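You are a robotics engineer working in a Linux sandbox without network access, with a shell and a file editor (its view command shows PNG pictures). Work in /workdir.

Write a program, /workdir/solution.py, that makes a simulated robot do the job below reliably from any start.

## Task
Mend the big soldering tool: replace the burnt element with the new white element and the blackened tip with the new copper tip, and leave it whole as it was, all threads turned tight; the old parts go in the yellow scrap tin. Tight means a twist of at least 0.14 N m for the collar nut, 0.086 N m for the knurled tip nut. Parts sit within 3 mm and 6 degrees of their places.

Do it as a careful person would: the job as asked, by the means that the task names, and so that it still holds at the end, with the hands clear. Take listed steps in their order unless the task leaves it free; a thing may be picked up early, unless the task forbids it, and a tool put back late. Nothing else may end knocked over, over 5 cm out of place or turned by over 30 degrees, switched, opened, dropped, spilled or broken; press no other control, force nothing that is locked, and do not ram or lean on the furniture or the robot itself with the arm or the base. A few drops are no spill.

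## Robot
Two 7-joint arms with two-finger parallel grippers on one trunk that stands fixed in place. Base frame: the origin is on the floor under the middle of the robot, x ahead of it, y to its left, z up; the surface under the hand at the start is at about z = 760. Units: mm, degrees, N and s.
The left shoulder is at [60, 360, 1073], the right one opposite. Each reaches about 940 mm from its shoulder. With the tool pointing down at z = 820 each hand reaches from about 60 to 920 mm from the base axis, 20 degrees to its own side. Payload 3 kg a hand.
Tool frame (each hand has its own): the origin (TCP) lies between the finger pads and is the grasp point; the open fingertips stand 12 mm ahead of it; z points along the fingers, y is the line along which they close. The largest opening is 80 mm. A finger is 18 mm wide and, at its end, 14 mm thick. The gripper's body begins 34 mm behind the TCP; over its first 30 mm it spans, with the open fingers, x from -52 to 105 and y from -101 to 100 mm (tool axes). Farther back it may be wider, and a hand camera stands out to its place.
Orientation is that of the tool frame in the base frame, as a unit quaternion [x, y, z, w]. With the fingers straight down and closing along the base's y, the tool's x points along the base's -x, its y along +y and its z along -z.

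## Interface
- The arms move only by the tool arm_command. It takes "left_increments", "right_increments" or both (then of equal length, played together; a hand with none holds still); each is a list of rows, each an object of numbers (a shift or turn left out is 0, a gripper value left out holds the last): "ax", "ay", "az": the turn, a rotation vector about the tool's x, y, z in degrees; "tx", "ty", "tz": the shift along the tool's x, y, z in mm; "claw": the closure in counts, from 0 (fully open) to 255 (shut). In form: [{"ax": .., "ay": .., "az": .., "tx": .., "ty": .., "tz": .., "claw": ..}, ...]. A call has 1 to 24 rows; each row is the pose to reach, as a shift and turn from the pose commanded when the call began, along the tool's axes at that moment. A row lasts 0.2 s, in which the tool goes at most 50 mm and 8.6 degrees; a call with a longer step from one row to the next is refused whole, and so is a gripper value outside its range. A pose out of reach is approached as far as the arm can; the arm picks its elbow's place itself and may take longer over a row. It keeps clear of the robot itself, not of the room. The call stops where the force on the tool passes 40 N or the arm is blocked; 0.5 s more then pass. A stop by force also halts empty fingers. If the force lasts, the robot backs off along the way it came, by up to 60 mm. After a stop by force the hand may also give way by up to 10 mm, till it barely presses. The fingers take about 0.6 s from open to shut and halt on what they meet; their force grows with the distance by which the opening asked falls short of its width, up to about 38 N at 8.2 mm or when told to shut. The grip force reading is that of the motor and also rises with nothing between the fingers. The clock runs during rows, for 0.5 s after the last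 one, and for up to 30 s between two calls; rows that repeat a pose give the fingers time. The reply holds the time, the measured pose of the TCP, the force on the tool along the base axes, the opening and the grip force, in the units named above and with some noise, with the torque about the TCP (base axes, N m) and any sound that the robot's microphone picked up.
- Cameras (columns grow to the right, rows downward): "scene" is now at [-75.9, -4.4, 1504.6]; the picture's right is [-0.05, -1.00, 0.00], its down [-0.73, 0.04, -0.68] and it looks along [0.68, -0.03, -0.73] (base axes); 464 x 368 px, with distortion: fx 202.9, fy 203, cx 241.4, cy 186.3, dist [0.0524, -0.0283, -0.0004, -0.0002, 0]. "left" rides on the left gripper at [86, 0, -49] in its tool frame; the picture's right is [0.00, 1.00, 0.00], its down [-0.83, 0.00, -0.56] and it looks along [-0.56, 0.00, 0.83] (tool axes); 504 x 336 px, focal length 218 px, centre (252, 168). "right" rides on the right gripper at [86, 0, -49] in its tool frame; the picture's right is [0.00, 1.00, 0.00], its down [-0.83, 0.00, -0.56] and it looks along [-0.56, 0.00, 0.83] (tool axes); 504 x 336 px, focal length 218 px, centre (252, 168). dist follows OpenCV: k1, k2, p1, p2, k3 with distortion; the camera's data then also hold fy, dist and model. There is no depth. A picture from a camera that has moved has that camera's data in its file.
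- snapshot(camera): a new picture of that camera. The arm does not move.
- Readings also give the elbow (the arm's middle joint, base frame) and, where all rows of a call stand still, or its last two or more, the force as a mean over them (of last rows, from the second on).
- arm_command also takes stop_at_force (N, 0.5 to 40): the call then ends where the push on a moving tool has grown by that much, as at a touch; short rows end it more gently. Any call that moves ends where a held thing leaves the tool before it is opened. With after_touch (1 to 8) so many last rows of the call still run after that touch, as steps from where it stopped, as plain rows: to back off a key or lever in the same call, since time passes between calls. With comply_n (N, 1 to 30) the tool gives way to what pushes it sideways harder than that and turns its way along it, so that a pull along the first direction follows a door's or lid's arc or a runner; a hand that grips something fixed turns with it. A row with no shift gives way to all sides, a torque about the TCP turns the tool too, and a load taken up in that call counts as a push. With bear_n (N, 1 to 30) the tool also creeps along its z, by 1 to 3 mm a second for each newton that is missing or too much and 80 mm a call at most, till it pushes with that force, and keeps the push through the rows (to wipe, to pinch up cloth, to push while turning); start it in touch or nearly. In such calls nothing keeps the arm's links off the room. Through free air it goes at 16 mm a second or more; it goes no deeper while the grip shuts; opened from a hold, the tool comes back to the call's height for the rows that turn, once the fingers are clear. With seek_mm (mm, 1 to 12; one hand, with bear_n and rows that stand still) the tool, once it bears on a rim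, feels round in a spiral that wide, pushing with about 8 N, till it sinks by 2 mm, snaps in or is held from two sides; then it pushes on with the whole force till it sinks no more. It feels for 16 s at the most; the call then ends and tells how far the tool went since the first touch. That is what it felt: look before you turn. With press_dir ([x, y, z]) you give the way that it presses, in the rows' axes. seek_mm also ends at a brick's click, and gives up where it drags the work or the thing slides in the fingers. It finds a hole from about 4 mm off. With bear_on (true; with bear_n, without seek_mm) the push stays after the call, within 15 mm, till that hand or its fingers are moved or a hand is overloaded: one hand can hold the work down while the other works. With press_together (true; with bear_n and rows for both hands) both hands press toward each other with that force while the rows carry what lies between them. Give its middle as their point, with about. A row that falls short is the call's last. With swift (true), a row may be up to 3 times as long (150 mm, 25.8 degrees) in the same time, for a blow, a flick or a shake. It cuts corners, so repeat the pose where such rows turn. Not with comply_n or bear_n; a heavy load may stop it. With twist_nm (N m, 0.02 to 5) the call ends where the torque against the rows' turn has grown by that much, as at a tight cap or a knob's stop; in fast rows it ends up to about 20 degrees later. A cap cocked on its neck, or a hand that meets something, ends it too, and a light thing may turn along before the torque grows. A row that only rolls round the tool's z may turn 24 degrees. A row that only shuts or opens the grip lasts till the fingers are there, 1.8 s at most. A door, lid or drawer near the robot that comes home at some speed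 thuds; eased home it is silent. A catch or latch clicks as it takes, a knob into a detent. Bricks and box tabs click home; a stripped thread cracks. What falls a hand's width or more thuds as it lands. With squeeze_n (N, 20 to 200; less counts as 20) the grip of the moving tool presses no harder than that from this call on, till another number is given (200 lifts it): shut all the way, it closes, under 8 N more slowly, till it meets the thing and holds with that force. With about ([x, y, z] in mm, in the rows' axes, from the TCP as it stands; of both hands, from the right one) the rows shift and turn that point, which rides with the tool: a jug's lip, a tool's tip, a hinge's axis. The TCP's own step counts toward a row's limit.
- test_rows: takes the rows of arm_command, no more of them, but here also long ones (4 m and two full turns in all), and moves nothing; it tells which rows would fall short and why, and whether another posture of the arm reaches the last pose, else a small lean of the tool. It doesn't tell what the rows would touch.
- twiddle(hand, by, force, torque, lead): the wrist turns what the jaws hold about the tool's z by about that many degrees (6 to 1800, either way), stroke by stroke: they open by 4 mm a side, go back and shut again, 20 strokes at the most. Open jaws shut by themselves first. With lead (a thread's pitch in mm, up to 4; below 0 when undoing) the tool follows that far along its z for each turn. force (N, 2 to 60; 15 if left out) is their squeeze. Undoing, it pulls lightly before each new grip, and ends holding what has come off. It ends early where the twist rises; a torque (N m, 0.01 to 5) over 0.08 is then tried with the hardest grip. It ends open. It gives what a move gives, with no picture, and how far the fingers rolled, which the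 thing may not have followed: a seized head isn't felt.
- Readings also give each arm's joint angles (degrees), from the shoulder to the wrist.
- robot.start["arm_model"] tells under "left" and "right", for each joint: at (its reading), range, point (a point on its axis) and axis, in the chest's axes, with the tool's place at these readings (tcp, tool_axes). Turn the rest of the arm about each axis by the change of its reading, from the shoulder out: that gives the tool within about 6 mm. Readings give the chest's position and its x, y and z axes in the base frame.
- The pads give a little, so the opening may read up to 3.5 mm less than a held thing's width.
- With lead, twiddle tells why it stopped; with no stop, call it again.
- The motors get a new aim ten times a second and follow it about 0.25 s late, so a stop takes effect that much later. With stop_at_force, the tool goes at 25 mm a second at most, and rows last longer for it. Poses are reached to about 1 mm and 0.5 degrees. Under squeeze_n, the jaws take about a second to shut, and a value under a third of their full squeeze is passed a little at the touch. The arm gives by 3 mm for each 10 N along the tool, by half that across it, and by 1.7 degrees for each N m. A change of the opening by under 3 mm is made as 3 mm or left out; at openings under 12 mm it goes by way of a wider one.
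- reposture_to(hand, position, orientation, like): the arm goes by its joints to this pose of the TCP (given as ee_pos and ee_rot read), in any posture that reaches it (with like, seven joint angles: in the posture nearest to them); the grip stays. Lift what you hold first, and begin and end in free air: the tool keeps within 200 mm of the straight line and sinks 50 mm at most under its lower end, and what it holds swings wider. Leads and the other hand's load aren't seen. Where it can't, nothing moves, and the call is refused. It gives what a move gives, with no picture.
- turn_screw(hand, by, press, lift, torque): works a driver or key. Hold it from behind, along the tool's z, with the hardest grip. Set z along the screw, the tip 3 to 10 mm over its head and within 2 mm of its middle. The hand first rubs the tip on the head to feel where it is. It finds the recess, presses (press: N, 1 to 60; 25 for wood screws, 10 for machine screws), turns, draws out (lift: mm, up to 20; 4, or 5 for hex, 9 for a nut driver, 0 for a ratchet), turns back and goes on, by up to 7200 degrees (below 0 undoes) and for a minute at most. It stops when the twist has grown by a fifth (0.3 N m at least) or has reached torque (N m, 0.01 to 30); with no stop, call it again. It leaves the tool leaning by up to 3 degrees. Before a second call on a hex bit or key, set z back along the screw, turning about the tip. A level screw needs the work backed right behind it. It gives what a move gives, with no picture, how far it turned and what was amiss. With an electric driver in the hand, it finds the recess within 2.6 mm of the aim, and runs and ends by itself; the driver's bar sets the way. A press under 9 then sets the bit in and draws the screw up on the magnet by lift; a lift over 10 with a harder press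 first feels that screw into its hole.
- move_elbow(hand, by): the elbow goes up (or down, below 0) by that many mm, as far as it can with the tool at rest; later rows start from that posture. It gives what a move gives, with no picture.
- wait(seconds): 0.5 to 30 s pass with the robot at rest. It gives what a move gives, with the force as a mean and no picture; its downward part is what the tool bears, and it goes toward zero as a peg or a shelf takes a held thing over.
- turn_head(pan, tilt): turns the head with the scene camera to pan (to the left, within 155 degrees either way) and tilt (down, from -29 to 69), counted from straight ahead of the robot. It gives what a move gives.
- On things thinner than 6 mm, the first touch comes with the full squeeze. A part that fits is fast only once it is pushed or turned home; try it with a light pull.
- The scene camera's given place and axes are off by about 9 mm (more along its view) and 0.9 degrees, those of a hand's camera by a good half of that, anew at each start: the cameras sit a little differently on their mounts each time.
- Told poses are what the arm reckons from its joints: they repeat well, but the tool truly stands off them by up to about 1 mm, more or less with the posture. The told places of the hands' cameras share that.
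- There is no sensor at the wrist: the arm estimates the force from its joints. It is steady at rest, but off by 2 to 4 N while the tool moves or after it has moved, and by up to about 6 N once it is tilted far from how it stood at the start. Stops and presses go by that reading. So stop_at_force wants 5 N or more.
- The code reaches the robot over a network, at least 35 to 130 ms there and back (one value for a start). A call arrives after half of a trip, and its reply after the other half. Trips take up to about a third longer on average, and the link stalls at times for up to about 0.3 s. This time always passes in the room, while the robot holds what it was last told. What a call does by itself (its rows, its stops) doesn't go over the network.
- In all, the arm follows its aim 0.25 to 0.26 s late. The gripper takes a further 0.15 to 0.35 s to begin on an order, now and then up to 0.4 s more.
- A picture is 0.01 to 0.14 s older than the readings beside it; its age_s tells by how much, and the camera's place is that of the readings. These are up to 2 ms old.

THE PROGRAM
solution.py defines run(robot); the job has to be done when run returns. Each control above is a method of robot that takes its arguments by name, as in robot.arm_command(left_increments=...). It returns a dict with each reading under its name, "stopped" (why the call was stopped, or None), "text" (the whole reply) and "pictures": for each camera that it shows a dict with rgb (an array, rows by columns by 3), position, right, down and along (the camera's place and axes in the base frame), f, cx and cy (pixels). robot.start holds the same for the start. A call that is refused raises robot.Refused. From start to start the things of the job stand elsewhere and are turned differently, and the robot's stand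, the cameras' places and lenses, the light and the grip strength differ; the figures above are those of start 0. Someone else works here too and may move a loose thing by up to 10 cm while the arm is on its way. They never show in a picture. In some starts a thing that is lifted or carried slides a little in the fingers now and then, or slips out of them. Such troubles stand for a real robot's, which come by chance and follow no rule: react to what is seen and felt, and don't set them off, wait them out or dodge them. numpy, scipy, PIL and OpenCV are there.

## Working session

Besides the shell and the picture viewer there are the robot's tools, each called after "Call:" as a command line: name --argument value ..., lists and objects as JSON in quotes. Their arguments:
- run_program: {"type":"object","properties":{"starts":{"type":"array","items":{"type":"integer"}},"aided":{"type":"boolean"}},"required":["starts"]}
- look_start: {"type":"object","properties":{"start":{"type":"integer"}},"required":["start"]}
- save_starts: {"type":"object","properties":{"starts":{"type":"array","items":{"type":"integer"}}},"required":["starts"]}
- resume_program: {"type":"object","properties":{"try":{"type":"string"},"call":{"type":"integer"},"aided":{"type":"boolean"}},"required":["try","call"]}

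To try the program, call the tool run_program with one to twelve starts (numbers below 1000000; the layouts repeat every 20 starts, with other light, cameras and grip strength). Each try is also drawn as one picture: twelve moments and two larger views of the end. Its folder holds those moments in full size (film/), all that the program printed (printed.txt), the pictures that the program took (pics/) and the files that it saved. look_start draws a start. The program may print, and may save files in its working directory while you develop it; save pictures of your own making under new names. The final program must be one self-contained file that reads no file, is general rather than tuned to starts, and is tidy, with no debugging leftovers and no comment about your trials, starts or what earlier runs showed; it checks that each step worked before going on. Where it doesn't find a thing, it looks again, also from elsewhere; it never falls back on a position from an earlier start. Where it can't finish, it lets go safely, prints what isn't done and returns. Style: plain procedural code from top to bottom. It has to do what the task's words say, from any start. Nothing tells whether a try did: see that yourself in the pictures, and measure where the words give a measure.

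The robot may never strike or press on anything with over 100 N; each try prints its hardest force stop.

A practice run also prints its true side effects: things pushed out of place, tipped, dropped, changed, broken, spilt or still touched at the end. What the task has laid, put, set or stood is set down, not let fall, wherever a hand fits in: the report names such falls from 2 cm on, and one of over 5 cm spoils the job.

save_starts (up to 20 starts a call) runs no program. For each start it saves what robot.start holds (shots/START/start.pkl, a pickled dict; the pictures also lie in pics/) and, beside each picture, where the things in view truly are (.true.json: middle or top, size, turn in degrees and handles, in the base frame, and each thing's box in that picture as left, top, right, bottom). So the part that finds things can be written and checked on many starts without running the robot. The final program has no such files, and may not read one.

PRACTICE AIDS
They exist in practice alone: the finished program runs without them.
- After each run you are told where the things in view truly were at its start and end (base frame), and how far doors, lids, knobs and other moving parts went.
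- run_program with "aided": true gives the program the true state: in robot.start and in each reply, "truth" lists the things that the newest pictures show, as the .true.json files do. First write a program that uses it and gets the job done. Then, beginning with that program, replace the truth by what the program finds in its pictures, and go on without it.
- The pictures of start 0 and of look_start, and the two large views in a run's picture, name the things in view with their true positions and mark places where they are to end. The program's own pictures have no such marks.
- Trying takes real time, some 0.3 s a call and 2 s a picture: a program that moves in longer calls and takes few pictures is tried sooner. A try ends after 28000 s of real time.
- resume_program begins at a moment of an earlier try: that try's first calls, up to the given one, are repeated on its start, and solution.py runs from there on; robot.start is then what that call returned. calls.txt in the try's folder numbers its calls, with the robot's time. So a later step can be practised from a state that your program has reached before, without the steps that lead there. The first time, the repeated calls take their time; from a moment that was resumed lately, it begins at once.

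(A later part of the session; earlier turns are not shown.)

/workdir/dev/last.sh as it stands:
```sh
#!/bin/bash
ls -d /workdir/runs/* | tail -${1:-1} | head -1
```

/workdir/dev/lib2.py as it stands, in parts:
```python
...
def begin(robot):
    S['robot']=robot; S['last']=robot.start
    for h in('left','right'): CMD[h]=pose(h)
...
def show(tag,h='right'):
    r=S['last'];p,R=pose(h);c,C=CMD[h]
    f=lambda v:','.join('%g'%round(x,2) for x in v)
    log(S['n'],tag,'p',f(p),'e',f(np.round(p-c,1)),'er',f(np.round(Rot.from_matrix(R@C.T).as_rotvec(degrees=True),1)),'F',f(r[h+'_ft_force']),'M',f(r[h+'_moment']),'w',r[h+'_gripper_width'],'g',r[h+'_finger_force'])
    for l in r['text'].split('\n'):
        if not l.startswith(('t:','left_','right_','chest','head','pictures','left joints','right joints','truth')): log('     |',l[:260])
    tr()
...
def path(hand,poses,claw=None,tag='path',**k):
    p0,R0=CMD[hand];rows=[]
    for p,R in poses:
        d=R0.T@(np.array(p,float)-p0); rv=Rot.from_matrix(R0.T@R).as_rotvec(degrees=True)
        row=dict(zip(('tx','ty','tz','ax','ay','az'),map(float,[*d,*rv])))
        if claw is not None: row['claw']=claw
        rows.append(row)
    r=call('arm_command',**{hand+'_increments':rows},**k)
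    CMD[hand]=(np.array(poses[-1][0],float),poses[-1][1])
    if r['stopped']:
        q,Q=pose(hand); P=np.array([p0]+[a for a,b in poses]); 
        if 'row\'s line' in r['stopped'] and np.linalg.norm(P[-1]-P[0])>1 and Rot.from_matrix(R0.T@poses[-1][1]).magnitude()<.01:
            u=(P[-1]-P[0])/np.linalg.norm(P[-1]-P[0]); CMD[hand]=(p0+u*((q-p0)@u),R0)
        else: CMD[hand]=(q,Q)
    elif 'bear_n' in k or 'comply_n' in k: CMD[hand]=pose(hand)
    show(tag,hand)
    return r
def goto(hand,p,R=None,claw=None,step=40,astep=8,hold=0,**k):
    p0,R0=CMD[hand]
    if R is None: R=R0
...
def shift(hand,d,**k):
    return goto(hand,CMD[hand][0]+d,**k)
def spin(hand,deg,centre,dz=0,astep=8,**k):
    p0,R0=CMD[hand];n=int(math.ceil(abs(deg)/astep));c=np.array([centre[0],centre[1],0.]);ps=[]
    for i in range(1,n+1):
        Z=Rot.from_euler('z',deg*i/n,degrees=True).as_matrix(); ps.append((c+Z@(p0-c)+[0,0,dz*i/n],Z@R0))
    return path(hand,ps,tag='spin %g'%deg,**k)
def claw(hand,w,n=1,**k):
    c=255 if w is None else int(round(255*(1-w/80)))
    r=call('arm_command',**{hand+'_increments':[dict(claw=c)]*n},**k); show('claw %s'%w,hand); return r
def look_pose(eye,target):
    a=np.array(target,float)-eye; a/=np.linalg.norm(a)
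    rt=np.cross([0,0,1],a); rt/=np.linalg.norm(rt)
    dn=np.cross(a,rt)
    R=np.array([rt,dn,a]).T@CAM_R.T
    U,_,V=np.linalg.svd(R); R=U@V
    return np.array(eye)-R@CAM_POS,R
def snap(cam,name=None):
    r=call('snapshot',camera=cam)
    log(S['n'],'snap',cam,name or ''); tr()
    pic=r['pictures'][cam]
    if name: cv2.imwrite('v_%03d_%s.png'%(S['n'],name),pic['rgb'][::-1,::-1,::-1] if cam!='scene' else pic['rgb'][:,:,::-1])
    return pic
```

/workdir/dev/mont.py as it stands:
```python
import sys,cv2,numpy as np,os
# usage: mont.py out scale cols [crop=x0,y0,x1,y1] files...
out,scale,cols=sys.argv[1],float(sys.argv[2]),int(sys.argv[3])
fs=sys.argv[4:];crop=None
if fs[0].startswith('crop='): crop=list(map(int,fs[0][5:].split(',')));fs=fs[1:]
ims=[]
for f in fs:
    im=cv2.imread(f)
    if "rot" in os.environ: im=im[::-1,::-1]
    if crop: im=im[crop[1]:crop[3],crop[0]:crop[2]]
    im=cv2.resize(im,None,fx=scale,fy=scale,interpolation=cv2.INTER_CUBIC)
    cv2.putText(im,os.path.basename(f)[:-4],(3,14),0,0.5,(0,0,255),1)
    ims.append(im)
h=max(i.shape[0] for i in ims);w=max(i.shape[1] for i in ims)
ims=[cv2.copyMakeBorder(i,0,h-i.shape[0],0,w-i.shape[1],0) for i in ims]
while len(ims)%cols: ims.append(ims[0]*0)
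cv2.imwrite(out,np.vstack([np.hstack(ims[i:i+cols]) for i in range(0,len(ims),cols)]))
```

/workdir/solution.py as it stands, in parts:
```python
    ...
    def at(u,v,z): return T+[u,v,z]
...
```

```bash
cd /workdir; d=$(dev/last.sh); cat $d/log.txt; python3 dev/mont.py pics/m.png 1.5 2 $d/v_*.png
```

```text
1 goto p 399.9,400.4,1199.8 e -0.1,0.4,-0.2 er -0.2,0,0 F -0.6,1.2,-0.2 M -0.1,0.1,0.07 w 80.0 g 0.0
      T steel_barrel:450,-50,876-938/-90/0 vented_heat_shield:450,-50,878-910/-90/0 copper_tip:480,90,761-819/90/0 white_element:480,50,760-826/90/0 collar_nut:450,-50,851-883/-90/0 knurled_tip_nut:450,-50,928-945/-90/0
2 goto p 461.4,-186.3,1162.1 e -0.5,0.3,0.2 er -0.1,-0,0.3 F 1.7,-0.9,0.2 M -0.04,0.12,0.17 w 80.0 g 0.1
3 goto p 461.4,-186.6,962.1 e -0.5,0,0.2 er -0,-0.1,0.2 F 1.1,-1.8,0.5 M 0.11,-0.06,0.09 w 80.0 g 0.2
      T yellow_scrap_tin:409,143,760-782/-96/0
4 goto p 416.5,22.4,1000.3 e 0.3,-0.1,0.3 er -0.1,-0,0.1 F -3.4,0.3,-2.9 M -0.4,-0.01,0.25 w 80.0 g 0.0
5 goto p 416.4,22.5,872.1 e 0.2,-0,0.1 er -0.2,-0.2,0.1 F -3,-0.7,-2.5 M -0.39,-0.01,0.19 w 80.0 g 0.1
6 snap left a
7 goto p 448.8,-47.6,871.9 e 0.1,-0.3,-0.1 er -0.1,-0,0.1 F -4.9,0.3,-3.2 M -0.45,-0.13,0.31 w 61.0 g 0.1
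      T tip_sleeve:450,-50,940-958/-90/0 blackened_tip:450,-50,922-980/-90/0
8 snap right a
9 claw None p 448.7,-47.5,872 e -0,-0.2,0 er -0.2,-0.1,0.1 F -5,0.1,-3.2 M -0.41,-0.16,0.32 w 39.2 g 24.1
10 spin 90 p 448.4,-47.6,872 e 1.1,3.7,-0.3 er -0,-0.3,-82 F -3.5,-2.2,-1.5 M -0.16,0.03,-0.02 w 39.2 g 23.7
     | left hand out of reach, approached as far as the arm can: row 2 (row 2: joint 5 at its end (1 is at the shoulder); short by 0.0 mm and 7.0 degrees)
      T collar_nut:450,-50,851-883/-82/0
11 claw 54 p 448.3,-47.7,872 e 1,3.6,-0.3 er 0.1,-0.2,-81.5 F -3.2,-1.2,-1.9 M -0.17,0.04,0.15 w 54.2 g 0.0
12 spin -90 p 443,-45.5,871.9 e 0,0,0 er 0,0,0 F 0.1,-3.6,3.2 M 0.58,0.81,2.01 w 58.2 g 9.5
     | stops so far: 1, the hardest at 50 N
     | stopped in row 11 (left hand): the force on the tool passed its limit at 50 N (the readings are from after the stop); the commanded pose is now the measured one
      T white_element:483,48,759-828/99/8 collar_nut:450,-50,851-883/-79/0
13 claw None p 446.8,-48.6,870.9 e 3.8,-3.1,-1 er 0.5,0.2,1.6 F 10,-17.1,-4.3 M 0.46,1.34,3.16 w 48.4 g 24.2
     | stops so far: 1, the hardest at 50 N
      T white_element:483,47,760-828/104/10 collar_nut:450,-50,851-883/-78/0
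14 spin 90 p 449.6,-49.5,870.6 e 4.1,7.5,-1.6 er 0,-3,-32.5 F 14.5,5.3,-4 M -0.21,-0.6,0.17 w 40.8 g 23.3
     | left hand out of reach, approached as far as the arm can: row 9 (row 9: joint 5 at its end (1 is at the shoulder); short by 1.0 mm and 7.0 degrees)
     | stops so far: 1, the hardest at 50 N
      T white_element:479,51,760-826/105/0 collar_nut:450,-50,852-883/-25/0
15 claw 54 p 449,-49.5,870.7 e 3.5,7.5,-1.5 er 0.2,-3.2,-32.6 F -2.5,0.1,-3.8 M -0.46,-0.15,0.09 w 53.7 g 0.0
     | stops so far: 1, the hardest at 50 N
16 spin -90 p 440.9,-44.6,871.8 e 0,0,0 er 0,0,0 F 10.3,-17.4,-1 M 0.51,1.14,3.39 w 65.9 g 23.6
     | the left wrist leant on something, up to 31 N
     | stops so far: 2, the hardest at 52 N
     | stopped in row 12 (left hand): the force on the tool passed its limit at 52 N (the readings are from after the stop); the commanded pose is now the measured one
      T white_element:483,47,760-828/105/10 collar_nut:450,-50,851-883/-78/0
17 claw None p 439.6,-43.8,870.5 e -1.3,0.8,-1.3 er 0.1,-1,-2 F 9.6,-21.2,-8.8 M 0.35,0.81,2.85 w 68.1 g 23.9
     | stops so far: 2, the hardest at 52 N
      T white_element:483,47,760-829/105/11
18 spin 90 p 442.3,-46.7,869 e 0,0,0 er 0,0,0 F -3.1,-2.4,-6.6 M -0.33,0.1,0.4 w 61.3 g 0.9
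     | stops so far: 3, the hardest at 52 N
     | stopped in row 3 (left hand): the force on the tool passed its limit at 46 N (the readings are from after the stop); the commanded pose is now the measured one
      T white_element:482,48,760-827/105/7 collar_nut:450,-50,852-883/-70/0
19 claw 54 p 444.5,-46.8,869.6 e 2.2,-0.1,0.6 er 0.1,-0.2,-0.5 F 4.4,-3.7,-5.5 M 0.03,0.37,0.81 w 56.8 g 6.5
     | stops so far: 3, the hardest at 52 N
      T white_element:483,49,759-828/105/8 collar_nut:450,-50,851-883/-70/0
20 spin -90 p 442.8,-46.9,871.9 e 0,0,0 er 0,0,0 F 4.3,-13,-3.4 M 0.23,0.85,2.72 w 61.7 g 17.3
     | the left wrist leant on something, up to 15 N
     | stops so far: 4, the hardest at 52 N
     | stopped in row 5 (left hand): the arm was blocked (hand on something outside); the commanded pose is now the measured one
      T white_element:483,47,759-828/105/10 collar_nut:450,-50,851-883/-80/0
21 claw None p 444.7,-48,871.3 e 1.9,-1.1,-0.6 er 0.7,-0,0.4 F 7.6,-18.4,-3.9 M 0.5,0.85,3.39 w 57.1 g 24.1
     | stops so far: 4, the hardest at 52 N
      T white_element:483,47,760-828/105/10
22 spin 90 p 448.2,-50,870.3 e 0,0,0 er 0,0,0 F 1.7,-3.9,-3.1 M -0.07,-0.03,-0.05 w 49.6 g 2.7
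     | stops so far: 5, the hardest at 52 N
     | stopped in row 3 (left hand): the force on the tool passed its limit at 45 N (the readings are from after the stop); the commanded pose is now the measured one
      T white_element:483,50,760-827/105/7 collar_nut:450,-50,851-883/-72/0
23 claw 54 p 448.5,-50,869.9 e 0.3,0,-0.4 er 0,0.1,-0.3 F -2.4,-1.2,-2.1 M -0.23,0.11,0.18 w 53.6 g 0.0
     | stops so far: 5, the hardest at 52 N
24 spin -90 p 444.6,-53.2,870.2 e 0,0,0 er 0,0,0 F -0.2,0.6,-4 M -0.28,0.45,0.41 w 53.6 g 0.0
     | the left wrist leant on something, up to 32 N
     | stops so far: 6, the hardest at 52 N
     | stopped in row 5 (left hand): the arm was blocked (hand on something outside); the commanded pose is now the measured one
      T white_element:483,53,759-828/105/9 collar_nut:450,-50,851-883/-84/0
25 claw None p 447.5,-54.4,869.5 e 2.9,-1.2,-0.7 er -0.4,-0.4,-0 F 7.9,-10.3,-1.8 M -0.25,-0.03,0.25 w 44.4 g 23.7
     | stops so far: 6, the hardest at 52 N
      T white_element:482,53,759-828/105/9
26 spin 90 p 453.7,-53.6,870 e 0.5,1.8,-0.5 er 0.8,-0.8,-17.4 F 3,1.7,-2.8 M 0.06,-0.7,0.13 w 44.0 g 23.4
     | left hand out of reach, approached as far as the arm can: row 11 (row 11: joint 5 at its end (1 is at the shoulder); short by 1.0 mm and 10.0 degrees)
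     | stops so far: 6, the hardest at 52 N
      T white_element:479,49,760-826/105/0 collar_nut:450,-50,852-883/-12/0
27 claw 54 p 453.7,-53.6,870.1 e 0.5,1.8,-0.4 er 1,-1,-17.5 F -3.5,-1,-3.4 M -0.46,-0.2,0.17 w 54.0 g 0.1
     | stops so far: 6, the hardest at 52 N
      T collar_nut:450,-50,852-883/-11/0
28 spin -90 p 441.6,-53.5,870.4 e 0,0,0 er 0,0,0 F 1.4,-2.9,-1.3 M -0.18,0.14,0 w 54.6 g 1.5
     | the left wrist leant on something, up to 76 N
     | stops so far: 7, the hardest at 52 N
     | stopped in row 12 (left hand): the arm was blocked (hand on something outside); the commanded pose is now the measured one
      T white_element:479,49,760-826/117/0 collar_nut:450,-50,851-883/-82/0
29 claw None p 444.3,-56.8,870.8 e 2.7,-3.3,0.4 er -0.6,-0.5,0.1 F 9,-14.8,-2.1 M -0.35,0.08,-0.15 w 43.3 g 23.9
     | the left wrist leant on something, up to 11 N
     | stops so far: 7, the hardest at 52 N
30 spin 90 p 456.8,-56.3,871.3 e 3.3,2.1,0.6 er 0.4,-1.2,-5.3 F 3.8,2.7,-4.8 M -0.36,-0.67,0.19 w 42.9 g 22.9
     | left hand out of reach, approached as far as the arm can: row 12 (row 12: joint 5 at its end (1 is at the shoulder); short by 1.0 mm and 5.0 degrees)
     | stops so far: 7, the hardest at 52 N
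      T white_element:481,49,760-826/119/0 collar_nut:450,-50,852-883/0/0
31 claw 54 p 456.8,-56.3,871.4 e 3.3,2.1,0.7 er 0.7,-1.5,-5.4 F -3.3,-0.9,-4.2 M -0.58,-0.16,0.27 w 53.8 g 0.1
     | stops so far: 7, the hardest at 52 N
      T collar_nut:450,-50,852-883/1/0
32 spin -90 p 441.6,-52.4,871.7 e 0,1.1,1 er 0.1,-0.3,-5.2 F -0.7,-3.3,-0.3 M -0.14,0.23,0.09 w 54.3 g 1.1
     | the left wrist leant on something, up to 11 N
     | stops so far: 7, the hardest at 52 N
      T white_element:479,50,760-826/114/0 collar_nut:450,-50,852-883/-31/0
33 claw None p 443.9,-56.1,871.1 e 2.3,-2.6,0.4 er -0.7,-0.5,-5.2 F 8.3,-13.2,-2.7 M -0.36,0.15,0.03 w 43.5 g 24.1
     | the left wrist leant on something, up to 12 N
     | stops so far: 7, the hardest at 52 N
      T white_element:480,49,760-826/114/0 collar_nut:450,-50,852-883/-33/0
34 spin 90 p 456.2,-55.9,871.9 e 2.7,2.5,0.9 er 0.4,-1.2,-5.1 F 3.1,0.9,-0.7 M 0.12,-0.63,0.35 w 43.2 g 23.0
     | the left wrist leant on something, up to 5 N
     | stops so far: 7, the hardest at 52 N
      T white_element:481,49,760-826/106/0 collar_nut:450,-50,852-884/57/0
35 claw 54 p 456.2,-55.8,871.9 e 2.7,2.6,0.9 er 0.5,-1.4,-5.2 F -2.7,-2.9,-1.2 M -0.16,-0.08,0.3 w 54.1 g 0.1
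     | stops so far: 7, the hardest at 52 N
36 spin -90 p 442.1,-52.5,872.3 e 0.5,1,1.3 er -0.1,-0.2,-4.8 F -0.1,-1.7,0.1 M -0.08,0.22,-0.02 w 54.2 g 0.5
     | stops so far: 7, the hardest at 52 N
      T white_element:480,50,760-826/105/1 collar_nut:450,-50,852-884/42/0
37 snap right b
38 snap left b
```

View /workdir/pics/m.png

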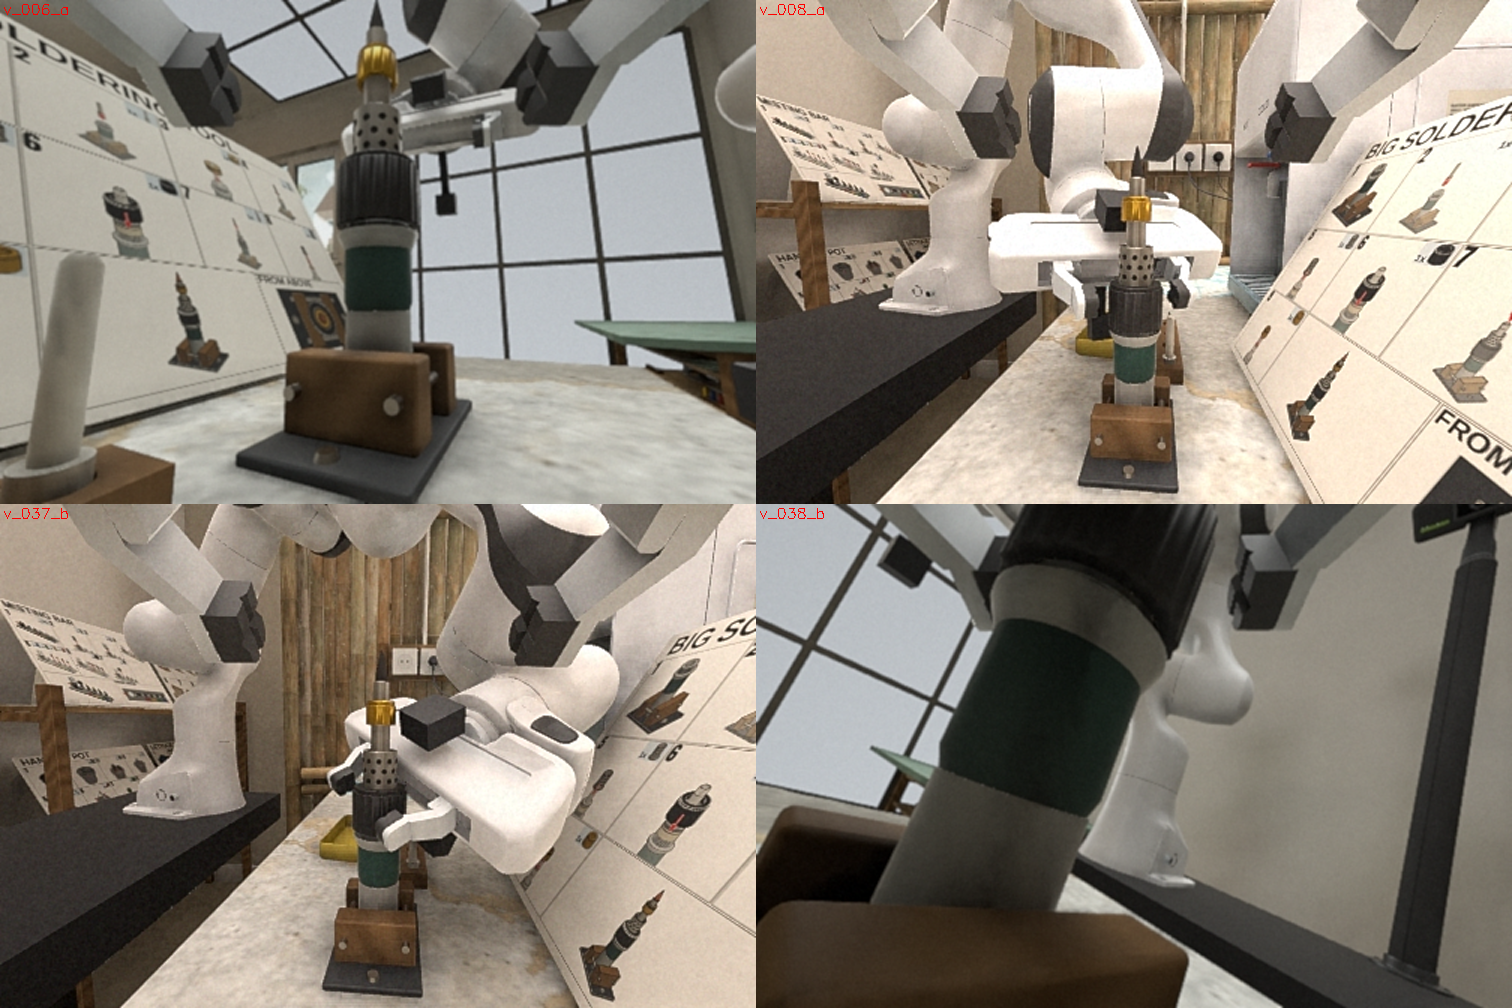

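```bash
cd /workdir; cat > dev/kin.py <<'EOF'
import numpy as np,pickle,math
from scipy.spatial.transform import Rotation as Rot
np.set_printoptions(precision=1,suppress=True,linewidth=200)
def rod(a,t):
    K=np.array([[0,-a[2],a[1]],[a[2],0,-a[0]],[-a[1],a[0],0]]);return np.eye(3)+math.sin(t)*K+(1-math.cos(t))*K@K
class Arm:
    def __init__(s,m,chest):
        s.at=np.array(m['at']);s.rng=np.array(m['range']);s.pt=np.array(m['point'])+chest;s.ax=np.array(m['axis']);s.ax/=np.linalg.norm(s.ax,axis=1)[:,None]
        s.tcp=np.array(m['tcp'])+chest;s.R=np.array(m['tool_axes']).T
    def fk(s,q):
        R=np.eye(3);t=np.zeros(3);P=[];A=[]
        for i in range(7):
            P.append(R@s.pt[i]+t);A.append(R@s.ax[i])
            Q=rod(s.ax[i],math.radians(q[i]-s.at[i]));t=R@(s.pt[i]-Q@s.pt[i])+t;R=R@Q
        return R@s.tcp+t,R@s.R,np.array(P),np.array(A)
    def ik(s,p,R,q,w=0.0,n=60,ref=None):
        q=np.array(q,float);mid=s.rng.mean(1);half=(s.rng[:,1]-s.rng[:,0])/2
        for it in range(n):
            x,X,P,A=s.fk(q)
            e=np.r_[(p-x)/300,Rot.from_matrix(R@X.T).as_rotvec()]
            J=np.vstack([np.cross(A,x-P).T/300,A.T])
            Ji=J.T@np.linalg.inv(J@J.T+1e-3*np.eye(6))
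            g=-w*((q-mid)/half)**5 if ref is None else -w*np.radians(q-ref)
            d=Ji@e+(np.eye(7)-Ji@J)@g*(it<n-8)
            d*=min(1,.4/max(1e-9,np.abs(d).max()))
            q=np.clip(q+np.degrees(d),s.rng[:,0],s.rng[:,1])
        return q,np.linalg.norm(e)
def down(yaw,tilt=0):
    return Rot.from_euler('z',yaw,degrees=True).as_matrix()@Rot.from_euler('y',-tilt,degrees=True).as_matrix()@np.diag([-1.,1,-1])
d=pickle.load(open('/workdir/shots/2/start.pkl','rb'))
ARM={h:Arm(d['arm_model'][h],np.array(d['chest position'])) for h in('left','right')}
EOF
cat > dev/k1.py <<'EOF'
from kin import *
for T,b in [((450,-50),0),((450,-150),0),((495,-71),-45),((636,-141),-45),((530,-177),-45),((530,-35),-45)]:
  for h in('left','right'):
    for z,tilt in((872,65),(919,90)):
      a=ARM[h];o=[]
      for rel in range(-90,91,30):
        p=np.array([*T,z]);q=a.at
        for f in np.linspace(0,1,5): q,e=a.ik(p,down(b+rel,0) if f==0 else down(b+rel,tilt*f),q,w=.3,n=25)
        m=np.minimum(q-a.rng[:,0],a.rng[:,1]-q)
        o.append('%4d/%4d m%2d%s'%(q[4],q[5],m.min(),' ' if e<.003 else 'X'))
      print(T,b,h[0],tilt,'|'.join(o))
EOF
cd dev; python3 k1.py
```

```text
(450, -50) 0 l 65   24/ -10 m22 |  -8/ -33 m 0X|   9/ -33 m 0X|  22/  -6 m23 |  16/  36 m18 |  16/  74 m15 |  26/ 110 m 4 
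(450, -50) 0 l 90  103/  53 m38 | -26/ -33 m 0X|-164/  83 m 0X|-164/ 122 m 0X|  -4/  45 m 8 |  -4/  85 m 9 |   1/ 127 m 8 
(450, -50) 0 r 65   24/  94 m 9 |  18/  61 m18 |  22/  24 m20 |-134/  84 m 0X|   7/ -33 m 0X|  -6/ -33 m 0X|  95/  43 m32 
(450, -50) 0 r 90    2/ 106 m 9 |  -1/  71 m10 | -81/  82 m 0X|-164/ 119 m 0X|-164/  75 m 0X| 144/  78 m18 | 102/  80 m31 
(450, -150) 0 l 65  -17/ -15 m17 |  -8/ -33 m 0X|  15/ -33 m 0X|  20/   7 m18 |  10/  49 m18 |  14/  90 m10 |  16/ 130 m 0X
(450, -150) 0 l 90  -20/  -9 m 0X| -25/ -33 m 0X|-164/  84 m 0X|  -1/  13 m 0X|  -9/  58 m 9 |  -9/ 105 m 9 |   0/ 150 m 1X
(450, -150) 0 r 65   23/  80 m14 |  22/  48 m19 | -93/  62 m 0X|-158/  89 m 0X|  -3/ -33 m 0X| 129/  52 m17 |  87/  61 m26 
(450, -150) 0 r 90    3/  91 m10 | -14/  59 m 0X|-164/ 150 m 0X|-134/  87 m 0X|  -5/ -33 m 0X| 128/  86 m12 |  91/  92 m28 
(495, -71) -45 l 65   33/  63 m48 |  43/  22 m41 | -16/ -28 m 4 |  -2/ -33 m 0X|  23/ -29 m 3 |  20/  16 m17 |  12/  56 m17 
(495, -71) -45 l 90   49/  83 m43 |  67/  46 m41 | -53/ -29 m 3 |   5/ -33 m 0X|-164/  96 m 0X|   0/  22 m 0 |  -7/  66 m 9 
(495, -71) -45 r 65   54/ 141 m 0X|  27/ 107 m 5 |  19/  74 m16 |  19/  38 m18 |-103/  50 m 0X|-164/  73 m 0X|  -8/ -33 m 0X
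(495, -71) -45 r 90   24/ 165 m 0X|   4/ 121 m 9 |  -1/  85 m10 |  -1/  46 m 8 |-133/ 114 m 0X|-164/  89 m 0X| -27/ -33 m 0X
(636, -141) -45 l 65   22/  92 m13X|  33/  39 m33 |  -7/  -8 m20 |  -8/ -33 m 0X|  16/ -18 m14 |   7/  22 m16 |   1/  70 m14 
(636, -141) -45 l 90   19/ 106 m 0X|  55/  53 m29 |  -4/  -7 m 0X|  -9/ -33 m 0X|  67/ -28 m 4 |  -8/  27 m 1 | -21/  82 m10 
(636, -141) -45 r 65   18/ 134 m 0X|  21/ 104 m 6 |  14/  65 m16 |  19/  25 m16 |  31/ -20 m12 |   3/ -33 m 0X|  -9/ -33 m 0X
(636, -141) -45 r 90    7/ 159 m 1X|  -5/ 124 m 7 |  -7/  75 m10 |  -2/  31 m 2 |  70/ -15 m 0X|  25/ -33 m 0X| -38/ -33 m 0X
(530, -177) -45 l 65   29/  65 m35 |  27/  20 m31 | -24/ -25 m 7 |  -1/ -33 m 0X|  21/ -13 m19 |   9/  28 m17 |   6/  73 m15 
(530, -177) -45 l 90   47/  82 m30 |  58/  37 m27 | -55/ -31 m 1 |  21/ -33 m 0X|  48/ -10 m 0X|  -9/  35 m 4 | -16/  85 m 9 
(530, -177) -45 r 65   37/ 123 m 0X|  23/  92 m10 |  19/  59 m17 |  27/  21 m18 |-132/  76 m 0X|   6/ -33 m 0X|  -7/ -33 m 0X
(530, -177) -45 r 90   12/ 140 m 5 |   2/ 104 m10 |   0/  68 m11 | -79/  74 m 0X|-164/ 115 m 0X|  28/ -33 m 0X| 141/  78 m20 
(530, -35) -45 l 65   32/  69 m47 |  45/  31 m46 |  -9/ -20 m12 |  -6/ -33 m 0X|  17/ -33 m 0X|  23/   9 m17 |  13/  50 m17 
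(530, -35) -45 l 90   47/  89 m42 |  66/  54 m45 | -32/ -15 m 0X| -19/ -33 m 0X|-164/  90 m 0X|   1/  15 m 0X|  -7/  59 m 9 
(530, -35) -45 r 65   60/ 146 m 0X|  28/ 114 m 2 |  17/  78 m14 |  16/  41 m17 |  33/   0 m20 |  11/ -33 m 0X|  -7/ -33 m 0X
(530, -35) -45 r 90   15/ 166 m 0X|   2/ 135 m 5 |  -4/  90 m10 |  -4/  49 m 8 |-116/  91 m 0X|-164/  86 m 0X| -25/ -33 m 0X
```

```bash
cd /workdir; python3 - <<'EOF'
s=open('dev/lib2.py').read()
s=s.replace("""    show(tag,hand)
    return r
def goto""","""    show(tag,hand)
    if 'out of reach' in r['text'] or 'leant' in r['text'] or (r['stopped'] and ('passed its limit' in r['stopped'] or 'blocked' in r['stopped'])): raise SystemError('fault')
    return r
def goto""").replace("'right joints','truth')","'right joints','truth','stops so far')")
open('dev/lib2.py','w').write(s)
EOF
cat dev/lib2.py > solution.py; cat >> solution.py <<'EOF'
def run(robot):
    begin(robot)
    T=np.array([450.,-50,0])
    def at(u,v,z): return T+[u,v,z]
    goto('left',[400,400,1200])
    goto('right',at(0,0,1100),down(-60))
    goto('right',at(0,0,948),step=20,hold=2)
    snap('right')
    claw('right',None,1,squeeze_n=200)
    for b in (10,20,30):
        shift('right',[0,0,0],hold=8,bear_n=b)
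        spin('right',40,T,bear_n=b)
    shift('right',[0,0,0],hold=8,bear_n=1)
    spin('right',40,T)
    shift('right',[0,0,0],hold=8,bear_n=30)
    spin('right',-160,T,bear_n=30)
    snap('right','a')
EOF
```

```text
(no output)
```

Call:
run_program --starts '[2]' --aided true

```text
start 2: the program ran to its end; ended at 31 s after 16 calls; force stops 0; side effects: bi nut is still touched; picture: runs/007_start2/film.png
truly, at the start (base frame, mm): steel barrel middle [450.0, -50.0, 907.0], turned -90.0 degrees; vented heat shield middle [450.0, -50.0, 894.0], turned -90.0 degrees; copper tip middle [480.0, 90.0, 790.0], turned 90.0 degrees; white element middle [480.0, 50.0, 793.0], turned 90.0 degrees; collar nut middle [450.0, -50.0, 867.0], turned -90.0 degrees; knurled tip nut middle [450.0, -50.0, 936.0], turned -90.0 degrees; scrap top [409.0, 143.0, 764.0], turned -96.0 degrees; dispenser cold tap lever middle [651.0, 225.0, 1021.0], turned to -0.0 degrees (shut 0.0, open 25.0); dispenser hot tap lever middle [651.0, 335.0, 1021.0], turned to -0.0 degrees (shut 0.0, open 25.0); white water dispenser middle [768.0, 280.0, 1056.0], turned 90.0 degrees; soldering tool leaflet middle [654.0, -77.0, 888.0], turned -90.0 degrees; yellow scrap tin middle [409.0, 143.0, 771.0], turned -96.0 degrees
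truly, at the end (base frame, mm): steel barrel middle [450.0, -49.0, 907.0], turned -85.0 degrees; vented heat shield middle [450.0, -50.0, 894.0], turned -86.0 degrees; copper tip middle [480.0, 90.0, 790.0], turned 90.0 degrees; tip sleeve middle [450.0, -49.0, 949.0], turned -86.0 degrees; white element middle [480.0, 50.0, 793.0], turned 90.0 degrees; collar nut middle [450.0, -50.0, 867.0], turned -90.0 degrees; knurled tip nut middle [450.0, -49.0, 936.0], turned -92.0 degrees; blackened tip middle [450.0, -49.0, 951.0], turned -86.0 degrees; scrap top [409.0, 143.0, 764.0], turned -96.0 degrees; soldering tool leaflet middle [654.0, -77.0, 888.0], turned -90.0 degrees; yellow scrap tin middle [409.0, 143.0, 771.0], turned -96.0 degrees; dispenser hot tap lever middle [651.0, 335.0, 1021.0], turned to -0.0 degrees (shut 0.0, open 25.0); dispenser cold tap lever middle [651.0, 225.0, 1021.0], turned to -0.0 degrees (shut 0.0, open 25.0); white water dispenser middle [768.0, 280.0, 1056.0], turned 90.0 degrees
truly, parts that move: dispenser cold tap lever turns from 0 (shut) to 25 (open) degrees: -0 at the start, -0 to -0 on the way, -0 at the end; dispenser hot tap lever turns from 0 (shut) to 25 (open) degrees: -0 at the start, -0 to -0 on the way, -0 at the end
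```

```bash
cd /workdir; d=$(dev/last.sh); tail -n +5 $d/log.txt
```

```text
3 goto p 450,-49.7,948.1 e 0,0.3,0.1 er -0.3,0,0.2 F -1,0.2,-0.2 M -0.15,-0.3,0.07 w 80.0 g 0.1
4 snap right 
5 claw None p 450,-49.7,948.1 e 0,0.3,0.1 er -0.2,-0,0.2 F -1,0.5,-0.3 M -0.19,-0.31,0.07 w 19.7 g 24.1
      T tip_sleeve:450,-50,940-958/-90/0 blackened_tip:450,-50,922-980/-90/0
6 goto p 450.3,-49.4,948.1 e 0,0,0 er 0,0,0 F -3,-1.6,10.8 M -0.17,-0.05,0.06 w 19.7 g 23.8
7 spin 40 p 449.7,-49.6,948.1 e 0,0,0 er 0,0,0 F -1.3,0.2,11.4 M -0.3,-0.07,0.01 w 19.6 g 24.0
      T steel_barrel:450,-50,876-938/-83/0 vented_heat_shield:450,-50,878-910/-83/0 tip_sleeve:450,-50,940-958/-83/0 knurled_tip_nut:450,-50,928-945/-51/0 blackened_tip:450,-50,922-980/-83/0
8 goto p 450.3,-49.2,948 e 0,0,0 er 0,0,0 F -2.5,-1.4,19.6 M -0.23,-0.13,0.05 w 19.7 g 24.3
     | heard: pop
      T steel_barrel:450,-49,876-938/-83/0 vented_heat_shield:450,-49,878-910/-83/0 tip_sleeve:451,-49,940-958/-83/0 knurled_tip_nut:450,-49,928-945/-51/0 blackened_tip:451,-49,922-980/-83/0
9 spin 40 p 450.2,-49.3,947.9 e 0,0,0 er 0,0,0 F 0.1,-2.7,18.8 M -0.16,-0.07,-0.01 w 19.7 g 24.3
     | heard: snap
      T tip_sleeve:450,-49,940-958/-83/0 knurled_tip_nut:450,-49,928-945/-12/0 blackened_tip:450,-49,922-980/-83/0
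10 goto p 450.5,-49.2,948 e 0,0,0 er 0,0,0 F -2.7,-4.6,30.2 M -0.27,-0.01,-0.03 w 19.6 g 24.0
     | heard: pop
      T steel_barrel:451,-49,876-938/-83/0 tip_sleeve:451,-49,940-958/-83/0 knurled_tip_nut:451,-49,928-945/-12/0 blackened_tip:451,-49,922-980/-83/0
11 spin 40 p 450.5,-48.9,948.1 e 0,0,0 er 0,0,0 F -2.3,-2.2,29.6 M 0,-0.05,0.14 w 19.6 g 24.3
      T steel_barrel:451,-49,876-938/-83/1 vented_heat_shield:450,-49,878-910/-83/1 tip_sleeve:451,-48,940-958/-83/1 knurled_tip_nut:451,-49,928-945/28/1 blackened_tip:451,-48,922-980/-83/1
12 goto p 448.4,-50.3,948.1 e 0,0,0 er 0,0,0 F 2.6,-0.3,0.5 M -0.14,-0.41,-0.03 w 19.6 g 24.0
      T steel_barrel:449,-50,876-938/-84/1 vented_heat_shield:449,-50,878-910/-84/1 tip_sleeve:449,-50,940-958/-83/1 knurled_tip_nut:449,-50,928-945/28/1 blackened_tip:449,-50,922-980/-84/1
13 spin 40 p 449.4,-50.7,948.3 e 0.4,0.6,0.2 er 0.2,0.3,0.1 F 1.4,1,3.8 M 0.05,-0.22,-0.12 w 19.6 g 24.1
      T steel_barrel:449,-50,876-938/-83/0 vented_heat_shield:449,-50,878-910/-83/0 tip_sleeve:449,-50,940-958/-83/0 knurled_tip_nut:449,-50,928-945/68/0 blackened_tip:449,-50,922-980/-83/0
14 goto p 449.7,-49.7,948 e 0,0,0 er 0,0,0 F -3.9,-2.6,31.9 M -0.2,0.02,-0.08 w 19.6 g 24.0
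      T steel_barrel:450,-50,876-938/-83/0 vented_heat_shield:450,-50,878-910/-83/0 tip_sleeve:450,-49,940-958/-83/0 knurled_tip_nut:450,-49,928-945/68/0 blackened_tip:450,-49,922-980/-83/0
15 spin -160 p 449.8,-49,947.9 e 0,0,0 er 0,0,0 F -3.3,-0.8,29 M -0.24,0.19,0.15 w 19.6 g 23.8
      T steel_barrel:450,-49,876-938/-85/0 vented_heat_shield:450,-50,878-910/-86/0 tip_sleeve:450,-49,940-958/-86/0 knurled_tip_nut:450,-49,928-945/-92/0 blackened_tip:450,-49,922-980/-86/0
16 snap right a
```

```bash
cd /workdir
cat dev/lib2.py > solution.py; cat >> solution.py <<'EOF'
def run(robot):
    begin(robot)
    T=np.array([450.,-50,0]);H='right'
    def at(u,v,z): return T+[u,v,z]
    p,R=look_pose(at(-150,200,900),at(0,0,890))
    goto('left',[400,400,1200]);goto('left',p+[0,0,150],R); goto('left',p,R)
    goto(H,at(0,0,1100),down(-10))
    goto(H,at(0,0,948),claw=160,step=20,hold=2)
    snap('right')
    for i in range(8):
        claw(H,None,1,squeeze_n=200)
        spin(H,180,T,astep=20,bear_n=20 if i==0 else 8)
        claw(H,30)
        z=CMD[H][0][2]; CMD[H]=CMD[H]
        path(H,[(at(0,0,z),down(170-20*k)) for k in range(0,10)],tag='back')
    goto(H,at(0,0,z),down(35))
    claw(H,None)
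    goto(H,at(0,0,z+15),step=3,stop_at_force=8)
    snap('right','a');snap('left','a')
EOF
```

```text
(no output)
```

Call:
run_program --starts '[2]' --aided true

```text
start 2: the program crashed; ended at 5 s after 3 calls; force stops 0; side effects: none; picture: runs/008_start2/film.png
truly, at the start (base frame, mm): steel barrel middle [450.0, -50.0, 907.0], turned -90.0 degrees; vented heat shield middle [450.0, -50.0, 894.0], turned -90.0 degrees; copper tip middle [480.0, 90.0, 790.0], turned 90.0 degrees; white element middle [480.0, 50.0, 793.0], turned 90.0 degrees; collar nut middle [450.0, -50.0, 867.0], turned -90.0 degrees; knurled tip nut middle [450.0, -50.0, 936.0], turned -90.0 degrees; scrap top [409.0, 143.0, 764.0], turned -96.0 degrees; dispenser cold tap lever middle [651.0, 225.0, 1021.0], turned to -0.0 degrees (shut 0.0, open 25.0); dispenser hot tap lever middle [651.0, 335.0, 1021.0], turned to -0.0 degrees (shut 0.0, open 25.0); white water dispenser middle [768.0, 280.0, 1056.0], turned 90.0 degrees; soldering tool leaflet middle [654.0, -77.0, 888.0], turned -90.0 degrees; yellow scrap tin middle [409.0, 143.0, 771.0], turned -96.0 degrees
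truly, at the end (base frame, mm): steel barrel middle [450.0, -50.0, 907.0], turned -90.0 degrees; vented heat shield middle [450.0, -50.0, 894.0], turned -90.0 degrees; copper tip middle [480.0, 90.0, 790.0], turned 90.0 degrees; white element middle [480.0, 50.0, 793.0], turned 90.0 degrees; collar nut middle [450.0, -50.0, 867.0], turned -90.0 degrees; knurled tip nut middle [450.0, -50.0, 936.0], turned -90.0 degrees; scrap top [409.0, 143.0, 764.0], turned -96.0 degrees; yellow scrap tin middle [409.0, 143.0, 771.0], turned -96.0 degrees; dispenser cold tap lever middle [651.0, 225.0, 1021.0], turned to -0.0 degrees (shut 0.0, open 25.0); soldering tool leaflet middle [654.0, -77.0, 888.0], turned -90.0 degrees; dispenser hot tap lever middle [651.0, 335.0, 1021.0], turned to -0.0 degrees (shut 0.0, open 25.0)
truly, parts that move: dispenser cold tap lever turns from 0 (shut) to 25 (open) degrees: -0 at the start, -0 to -0 on the way, -0 at the end; dispenser hot tap lever turns from 0 (shut) to 25 (open) degrees: -0 at the start, -0 to -0 on the way, -0 at the end
Traceback (most recent call last):
  File "solution.py", line 97, in run
    goto('left',[400,400,1200]);goto('left',p+[0,0,150],R); goto('left',p,R)
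                                                            ~~~~^^^^^^^^^^^^
  File "solution.py", line 68, in goto
    return path(hand,[(p0+(p-p0)*min(i/n,1),R0@Rot.from_rotvec(rv*min(i/n,1),degrees=True).as_matrix()) for i in range(1,n+1+hold)],claw,'goto',**k)
  File "solution.py", line 56, in path
    if 'out of reach' in r['text'] or 'leant' in r['text'] or (r['stopped'] and ('passed its limit' in r['stopped'] or 'blocked' in r['stopped'])): raise SystemError('fault')
                                                                                                                                                    ^^^^^^^^^^^^^^^^^^^^^^^^^^
SystemError: fault
```

```bash
cd /workdir; d=$(dev/last.sh); tail -n +10 $d/log.txt | grep -v -e ' claw ' -e ' back ' | cut -c1-200
```

```text
(no output)
```

```bash
cd /workdir; sed -i 's/look_pose(at(-150,200,900),at(0,0,890))/look_pose(at(-130,220,930),at(0,0,900))/' solution.py
```

```text
(no output)
```

Call:
run_program --starts '[2]' --aided true

```text
start 2: the program ran to its end; ended at 78 s after 43 calls; force stops 0; side effects: bi nut is still touched; picture: runs/009_start2/film.png
truly, at the start (base frame, mm): steel barrel middle [450.0, -50.0, 907.0], turned -90.0 degrees; vented heat shield middle [450.0, -50.0, 894.0], turned -90.0 degrees; copper tip middle [480.0, 90.0, 790.0], turned 90.0 degrees; white element middle [480.0, 50.0, 793.0], turned 90.0 degrees; collar nut middle [450.0, -50.0, 867.0], turned -90.0 degrees; knurled tip nut middle [450.0, -50.0, 936.0], turned -90.0 degrees; scrap top [409.0, 143.0, 764.0], turned -96.0 degrees; dispenser cold tap lever middle [651.0, 225.0, 1021.0], turned to -0.0 degrees (shut 0.0, open 25.0); dispenser hot tap lever middle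 [651.0, 335.0, 1021.0], turned to -0.0 degrees (shut 0.0, open 25.0); white water dispenser middle [768.0, 280.0, 1056.0], turned 90.0 degrees; soldering tool leaflet middle [654.0, -77.0, 888.0], turned -90.0 degrees; yellow scrap tin middle [409.0, 143.0, 771.0], turned -96.0 degrees
truly, at the end (base frame, mm): steel barrel middle [449.0, -51.0, 907.0], turned -64.0 degrees; vented heat shield middle [450.0, -51.0, 894.0], turned -65.0 degrees; copper tip middle [480.0, 90.0, 790.0], turned 90.0 degrees; tip sleeve middle [449.0, -51.0, 949.0], turned -7.0 degrees; white element middle [480.0, 50.0, 793.0], turned 90.0 degrees; collar nut middle [450.0, -50.0, 867.0], turned -90.0 degrees; knurled tip nut middle [449.0, -51.0, 940.0], turned -103.0 degrees; blackened tip middle [449.0, -50.0, 951.0], turned -31.0 degrees; scrap top [409.0, 143.0, 764.0], turned -96.0 degrees; yellow scrap tin middle [409.0, 143.0, 771.0], turned -96.0 degrees; soldering tool leaflet middle [654.0, -77.0, 888.0], turned -90.0 degrees; dispenser cold tap lever middle [651.0, 225.0, 1021.0], turned to -0.0 degrees (shut 0.0, open 25.0); dispenser hot tap lever middle [651.0, 335.0, 1021.0], turned to -0.0 degrees (shut 0.0, open 25.0)
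truly, parts that move: dispenser cold tap lever turns from 0 (shut) to 25 (open) degrees: -0 at the start, -0 to -0 on the way, -0 at the end; dispenser hot tap lever turns from 0 (shut) to 25 (open) degrees: -0 at the start, -0 to -0 on the way, -0 at the end
```

```bash
cd /workdir; d=$(dev/last.sh); tail -n +10 $d/log.txt | grep -v -e ' claw ' -e ' back ' | cut -c1-200
```

```text
      T tip_sleeve:450,-50,940-958/-90/0 blackened_tip:450,-50,922-980/-90/0
8 spin 180 p 451.6,-49.3,948.3 e 0,0,0 er 0,0,0 F -2.3,-1.4,20 M -0.05,-0.02,-0.05 w 19.9 g 24.3
     | heard: pop
      T steel_barrel:451,-49,876-938/-83/0 vented_heat_shield:451,-50,878-910/-83/0 tip_sleeve:451,-49,940-958/-82/0 knurled_tip_nut:451,-49,928-945/91/0 blackened_tip:451,-49,922-980/-83/0
      T steel_barrel:451,-50,876-938/-82/0 tip_sleeve:451,-50,940-958/-82/0 knurled_tip_nut:451,-50,928-945/91/0 blackened_tip:451,-50,922-980/-82/0
      T steel_barrel:451,-50,876-938/-84/0 vented_heat_shield:450,-50,878-910/-84/0 tip_sleeve:451,-50,940-958/106/1 knurled_tip_nut:451,-50,928-945/90/0 blackened_tip:451,-51,922-980/102/1
      T blackened_tip:450,-50,922-980/102/1
12 spin 180 p 449.8,-50,945.8 e 0,0,0 er 0,0,0 F 0.9,-0.4,8.2 M -0.04,0.07,0.03 w 20.1 g 23.5
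      T steel_barrel:449,-50,876-938/-79/1 vented_heat_shield:449,-50,878-910/-79/1 tip_sleeve:448,-50,940-958/145/1 knurled_tip_nut:449,-50,929-946/-89/1 blackened_tip:448,-50,922-980/141/1
      T steel_barrel:450,-50,876-938/-79/0 vented_heat_shield:450,-50,878-910/-79/0 tip_sleeve:450,-50,940-958/145/0 knurled_tip_nut:450,-50,929-946/-89/0 blackened_tip:449,-50,922-980/141/0
      T steel_barrel:450,-50,876-938/-82/0 vented_heat_shield:450,-51,878-910/-83/0 tip_sleeve:450,-51,940-958/-6/1 knurled_tip_nut:450,-50,929-946/-93/0 blackened_tip:450,-51,922-980/-14/1
16 spin 180 p 449.3,-50.3,945.9 e 0,0,0 er 0,0,0 F 1.8,-0.1,8.8 M -0.03,-0.13,0.04 w 20.2 g 23.8
      T steel_barrel:449,-50,876-938/-80/1 vented_heat_shield:449,-50,878-910/-81/1 tip_sleeve:448,-50,940-958/12/1 knurled_tip_nut:448,-50,929-946/88/1 blackened_tip:448,-51,922-980/4/1
      T steel_barrel:449,-50,876-938/-80/0 vented_heat_shield:450,-50,878-910/-81/0 tip_sleeve:449,-50,940-958/12/0 knurled_tip_nut:449,-50,929-946/88/0 blackened_tip:449,-51,922-980/4/0
      T steel_barrel:449,-50,876-938/-82/0 vented_heat_shield:450,-50,878-910/-82/0 tip_sleeve:449,-50,940-958/-153/0 knurled_tip_nut:449,-50,929-946/87/0 blackened_tip:450,-50,922-980/-161/0
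20 spin 180 p 449.8,-50.2,945.9 e 0,0,0 er 0,0,0 F 0,0.3,9.5 M -0.17,-0.11,-0.01 w 20.4 g 23.9
      T steel_barrel:450,-50,876-938/-77/0 vented_heat_shield:450,-50,878-910/-77/0 tip_sleeve:449,-50,940-958/-124/0 knurled_tip_nut:450,-50,930-947/-93/0 blackened_tip:449,-50,922-980/-133/0
      T tip_sleeve:450,-50,940-958/-124/0 blackened_tip:450,-50,922-980/-133/0
      T steel_barrel:450,-50,876-938/-80/0 vented_heat_shield:451,-50,878-910/-80/0 tip_sleeve:450,-50,940-958/66/1 knurled_tip_nut:450,-50,930-947/-96/0 blackened_tip:450,-51,922-980/57/1
      T tip_sleeve:450,-51,940-958/66/0 blackened_tip:450,-51,922-980/57/0
24 spin 180 p 450.3,-50.5,945.9 e 0,0,0 er 0,0,0 F 0.4,0.7,8 M 0.06,-0.17,0.01 w 20.4 g 23.6
      T steel_barrel:450,-50,876-938/-74/1 vented_heat_shield:450,-50,878-910/-74/1 tip_sleeve:449,-51,940-958/105/1 knurled_tip_nut:449,-50,930-947/84/1 blackened_tip:449,-51,922-980/95/1
      T steel_barrel:450,-50,876-938/-74/0 vented_heat_shield:450,-50,878-910/-74/0 tip_sleeve:450,-51,940-958/105/0 knurled_tip_nut:450,-50,930-947/84/0 blackened_tip:450,-51,922-980/95/0
      T steel_barrel:450,-50,876-938/-75/0 vented_heat_shield:450,-51,878-910/-75/0 tip_sleeve:449,-50,940-958/-45/0 knurled_tip_nut:450,-50,930-947/83/0 blackened_tip:449,-50,922-980/-61/0
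      T vented_heat_shield:450,-50,878-910/-75/0
28 spin 180 p 449.4,-49.3,945.8 e 0,0,0 er 0,0,0 F -0.6,0.9,7 M -0.2,-0.31,-0.06 w 20.4 g 23.5
      T steel_barrel:449,-49,876-938/-66/0 vented_heat_shield:450,-49,878-910/-66/0 tip_sleeve:449,-50,940-958/-3/0 knurled_tip_nut:449,-49,931-948/-97/0 blackened_tip:449,-50,922-980/-18/0
      T vented_heat_shield:449,-49,878-910/-67/0
      T steel_barrel:450,-49,876-938/-67/0 vented_heat_shield:450,-49,878-910/-68/0 tip_sleeve:450,-49,940-958/-136/2 knurled_tip_nut:450,-49,931-948/-98/0 blackened_tip:451,-50,922-980/-157/2
      T steel_barrel:450,-50,876-938/-67/0 vented_heat_shield:450,-50,878-910/-68/0 tip_sleeve:450,-50,940-958/-136/1 knurled_tip_nut:450,-50,931-948/-98/0 blackened_tip:450,-50,922-980/-157/1
32 spin 180 p 449.9,-49.9,945.9 e 0,0,0 er 0,0,0 F -1.6,-0.9,9.4 M -0.08,-0.07,0.09 w 20.5 g 23.9
      T steel_barrel:450,-50,876-938/-63/0 vented_heat_shield:450,-50,878-910/-63/0 tip_sleeve:450,-50,940-958/-106/0 knurled_tip_nut:450,-50,931-948/82/0 blackened_tip:450,-50,922-980/-127/0
      T vented_heat_shield:450,-51,878-910/-63/0
      T steel_barrel:450,-50,876-938/-65/0 vented_heat_shield:450,-50,878-910/-65/0 tip_sleeve:450,-50,940-958/90/0 knurled_tip_nut:450,-50,931-948/80/0 blackened_tip:450,-51,922-980/67/0
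36 spin 180 p 449.8,-50.6,945.9 e 0,0,0 er 0,0,0 F -3.2,-0.9,8.7 M 0,-0.18,0.12 w 20.5 g 24.0
      T steel_barrel:450,-50,876-938/-62/0 vented_heat_shield:450,-51,878-910/-63/0 tip_sleeve:450,-51,940-958/122/0 knurled_tip_nut:450,-50,932-949/-100/0 blackened_tip:450,-51,922-980/99/0
      T steel_barrel:450,-51,876-938/-62/0 knurled_tip_nut:450,-51,932-949/-100/0
      T steel_barrel:450,-50,876-938/-64/0 vented_heat_shield:450,-51,878-910/-64/0 tip_sleeve:450,-50,940-958/-49/0 knurled_tip_nut:450,-50,932-949/-102/0 blackened_tip:450,-50,922-980/-74/0
39 goto p 450.4,-50,945.8 e 0.4,0,-0.1 er 0.1,-0.3,0.4 F 0.2,0.1,8 M -0.13,-0.01,0.07 w 30.5 g 0.1
      T tip_sleeve:450,-50,940-958/-7/0 blackened_tip:450,-50,922-980/-31/0
      T vented_heat_shield:450,-50,878-910/-64/0 blackened_tip:451,-50,922-980/-31/0
41 goto p 449.3,-50.4,946 e -0.7,-0.4,0 er -0.3,0,0.3 F -0.5,-0.2,-1 M -0.16,-0.12,0.04 w 20.0 g 24.1
     | stopped in row 4 (right hand): the force on the tool changed by as much as was asked; the commanded pose now lies on the row's line, as far along as the tool got
      T steel_barrel:449,-51,876-938/-64/1 vented_heat_shield:450,-51,878-910/-65/1 tip_sleeve:449,-51,940-958/-7/1 knurled_tip_nut:449,-51,932-949/-103/1 blackened_tip:449,-50,922-980/-31/1
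42 snap right a
43 snap left a
```

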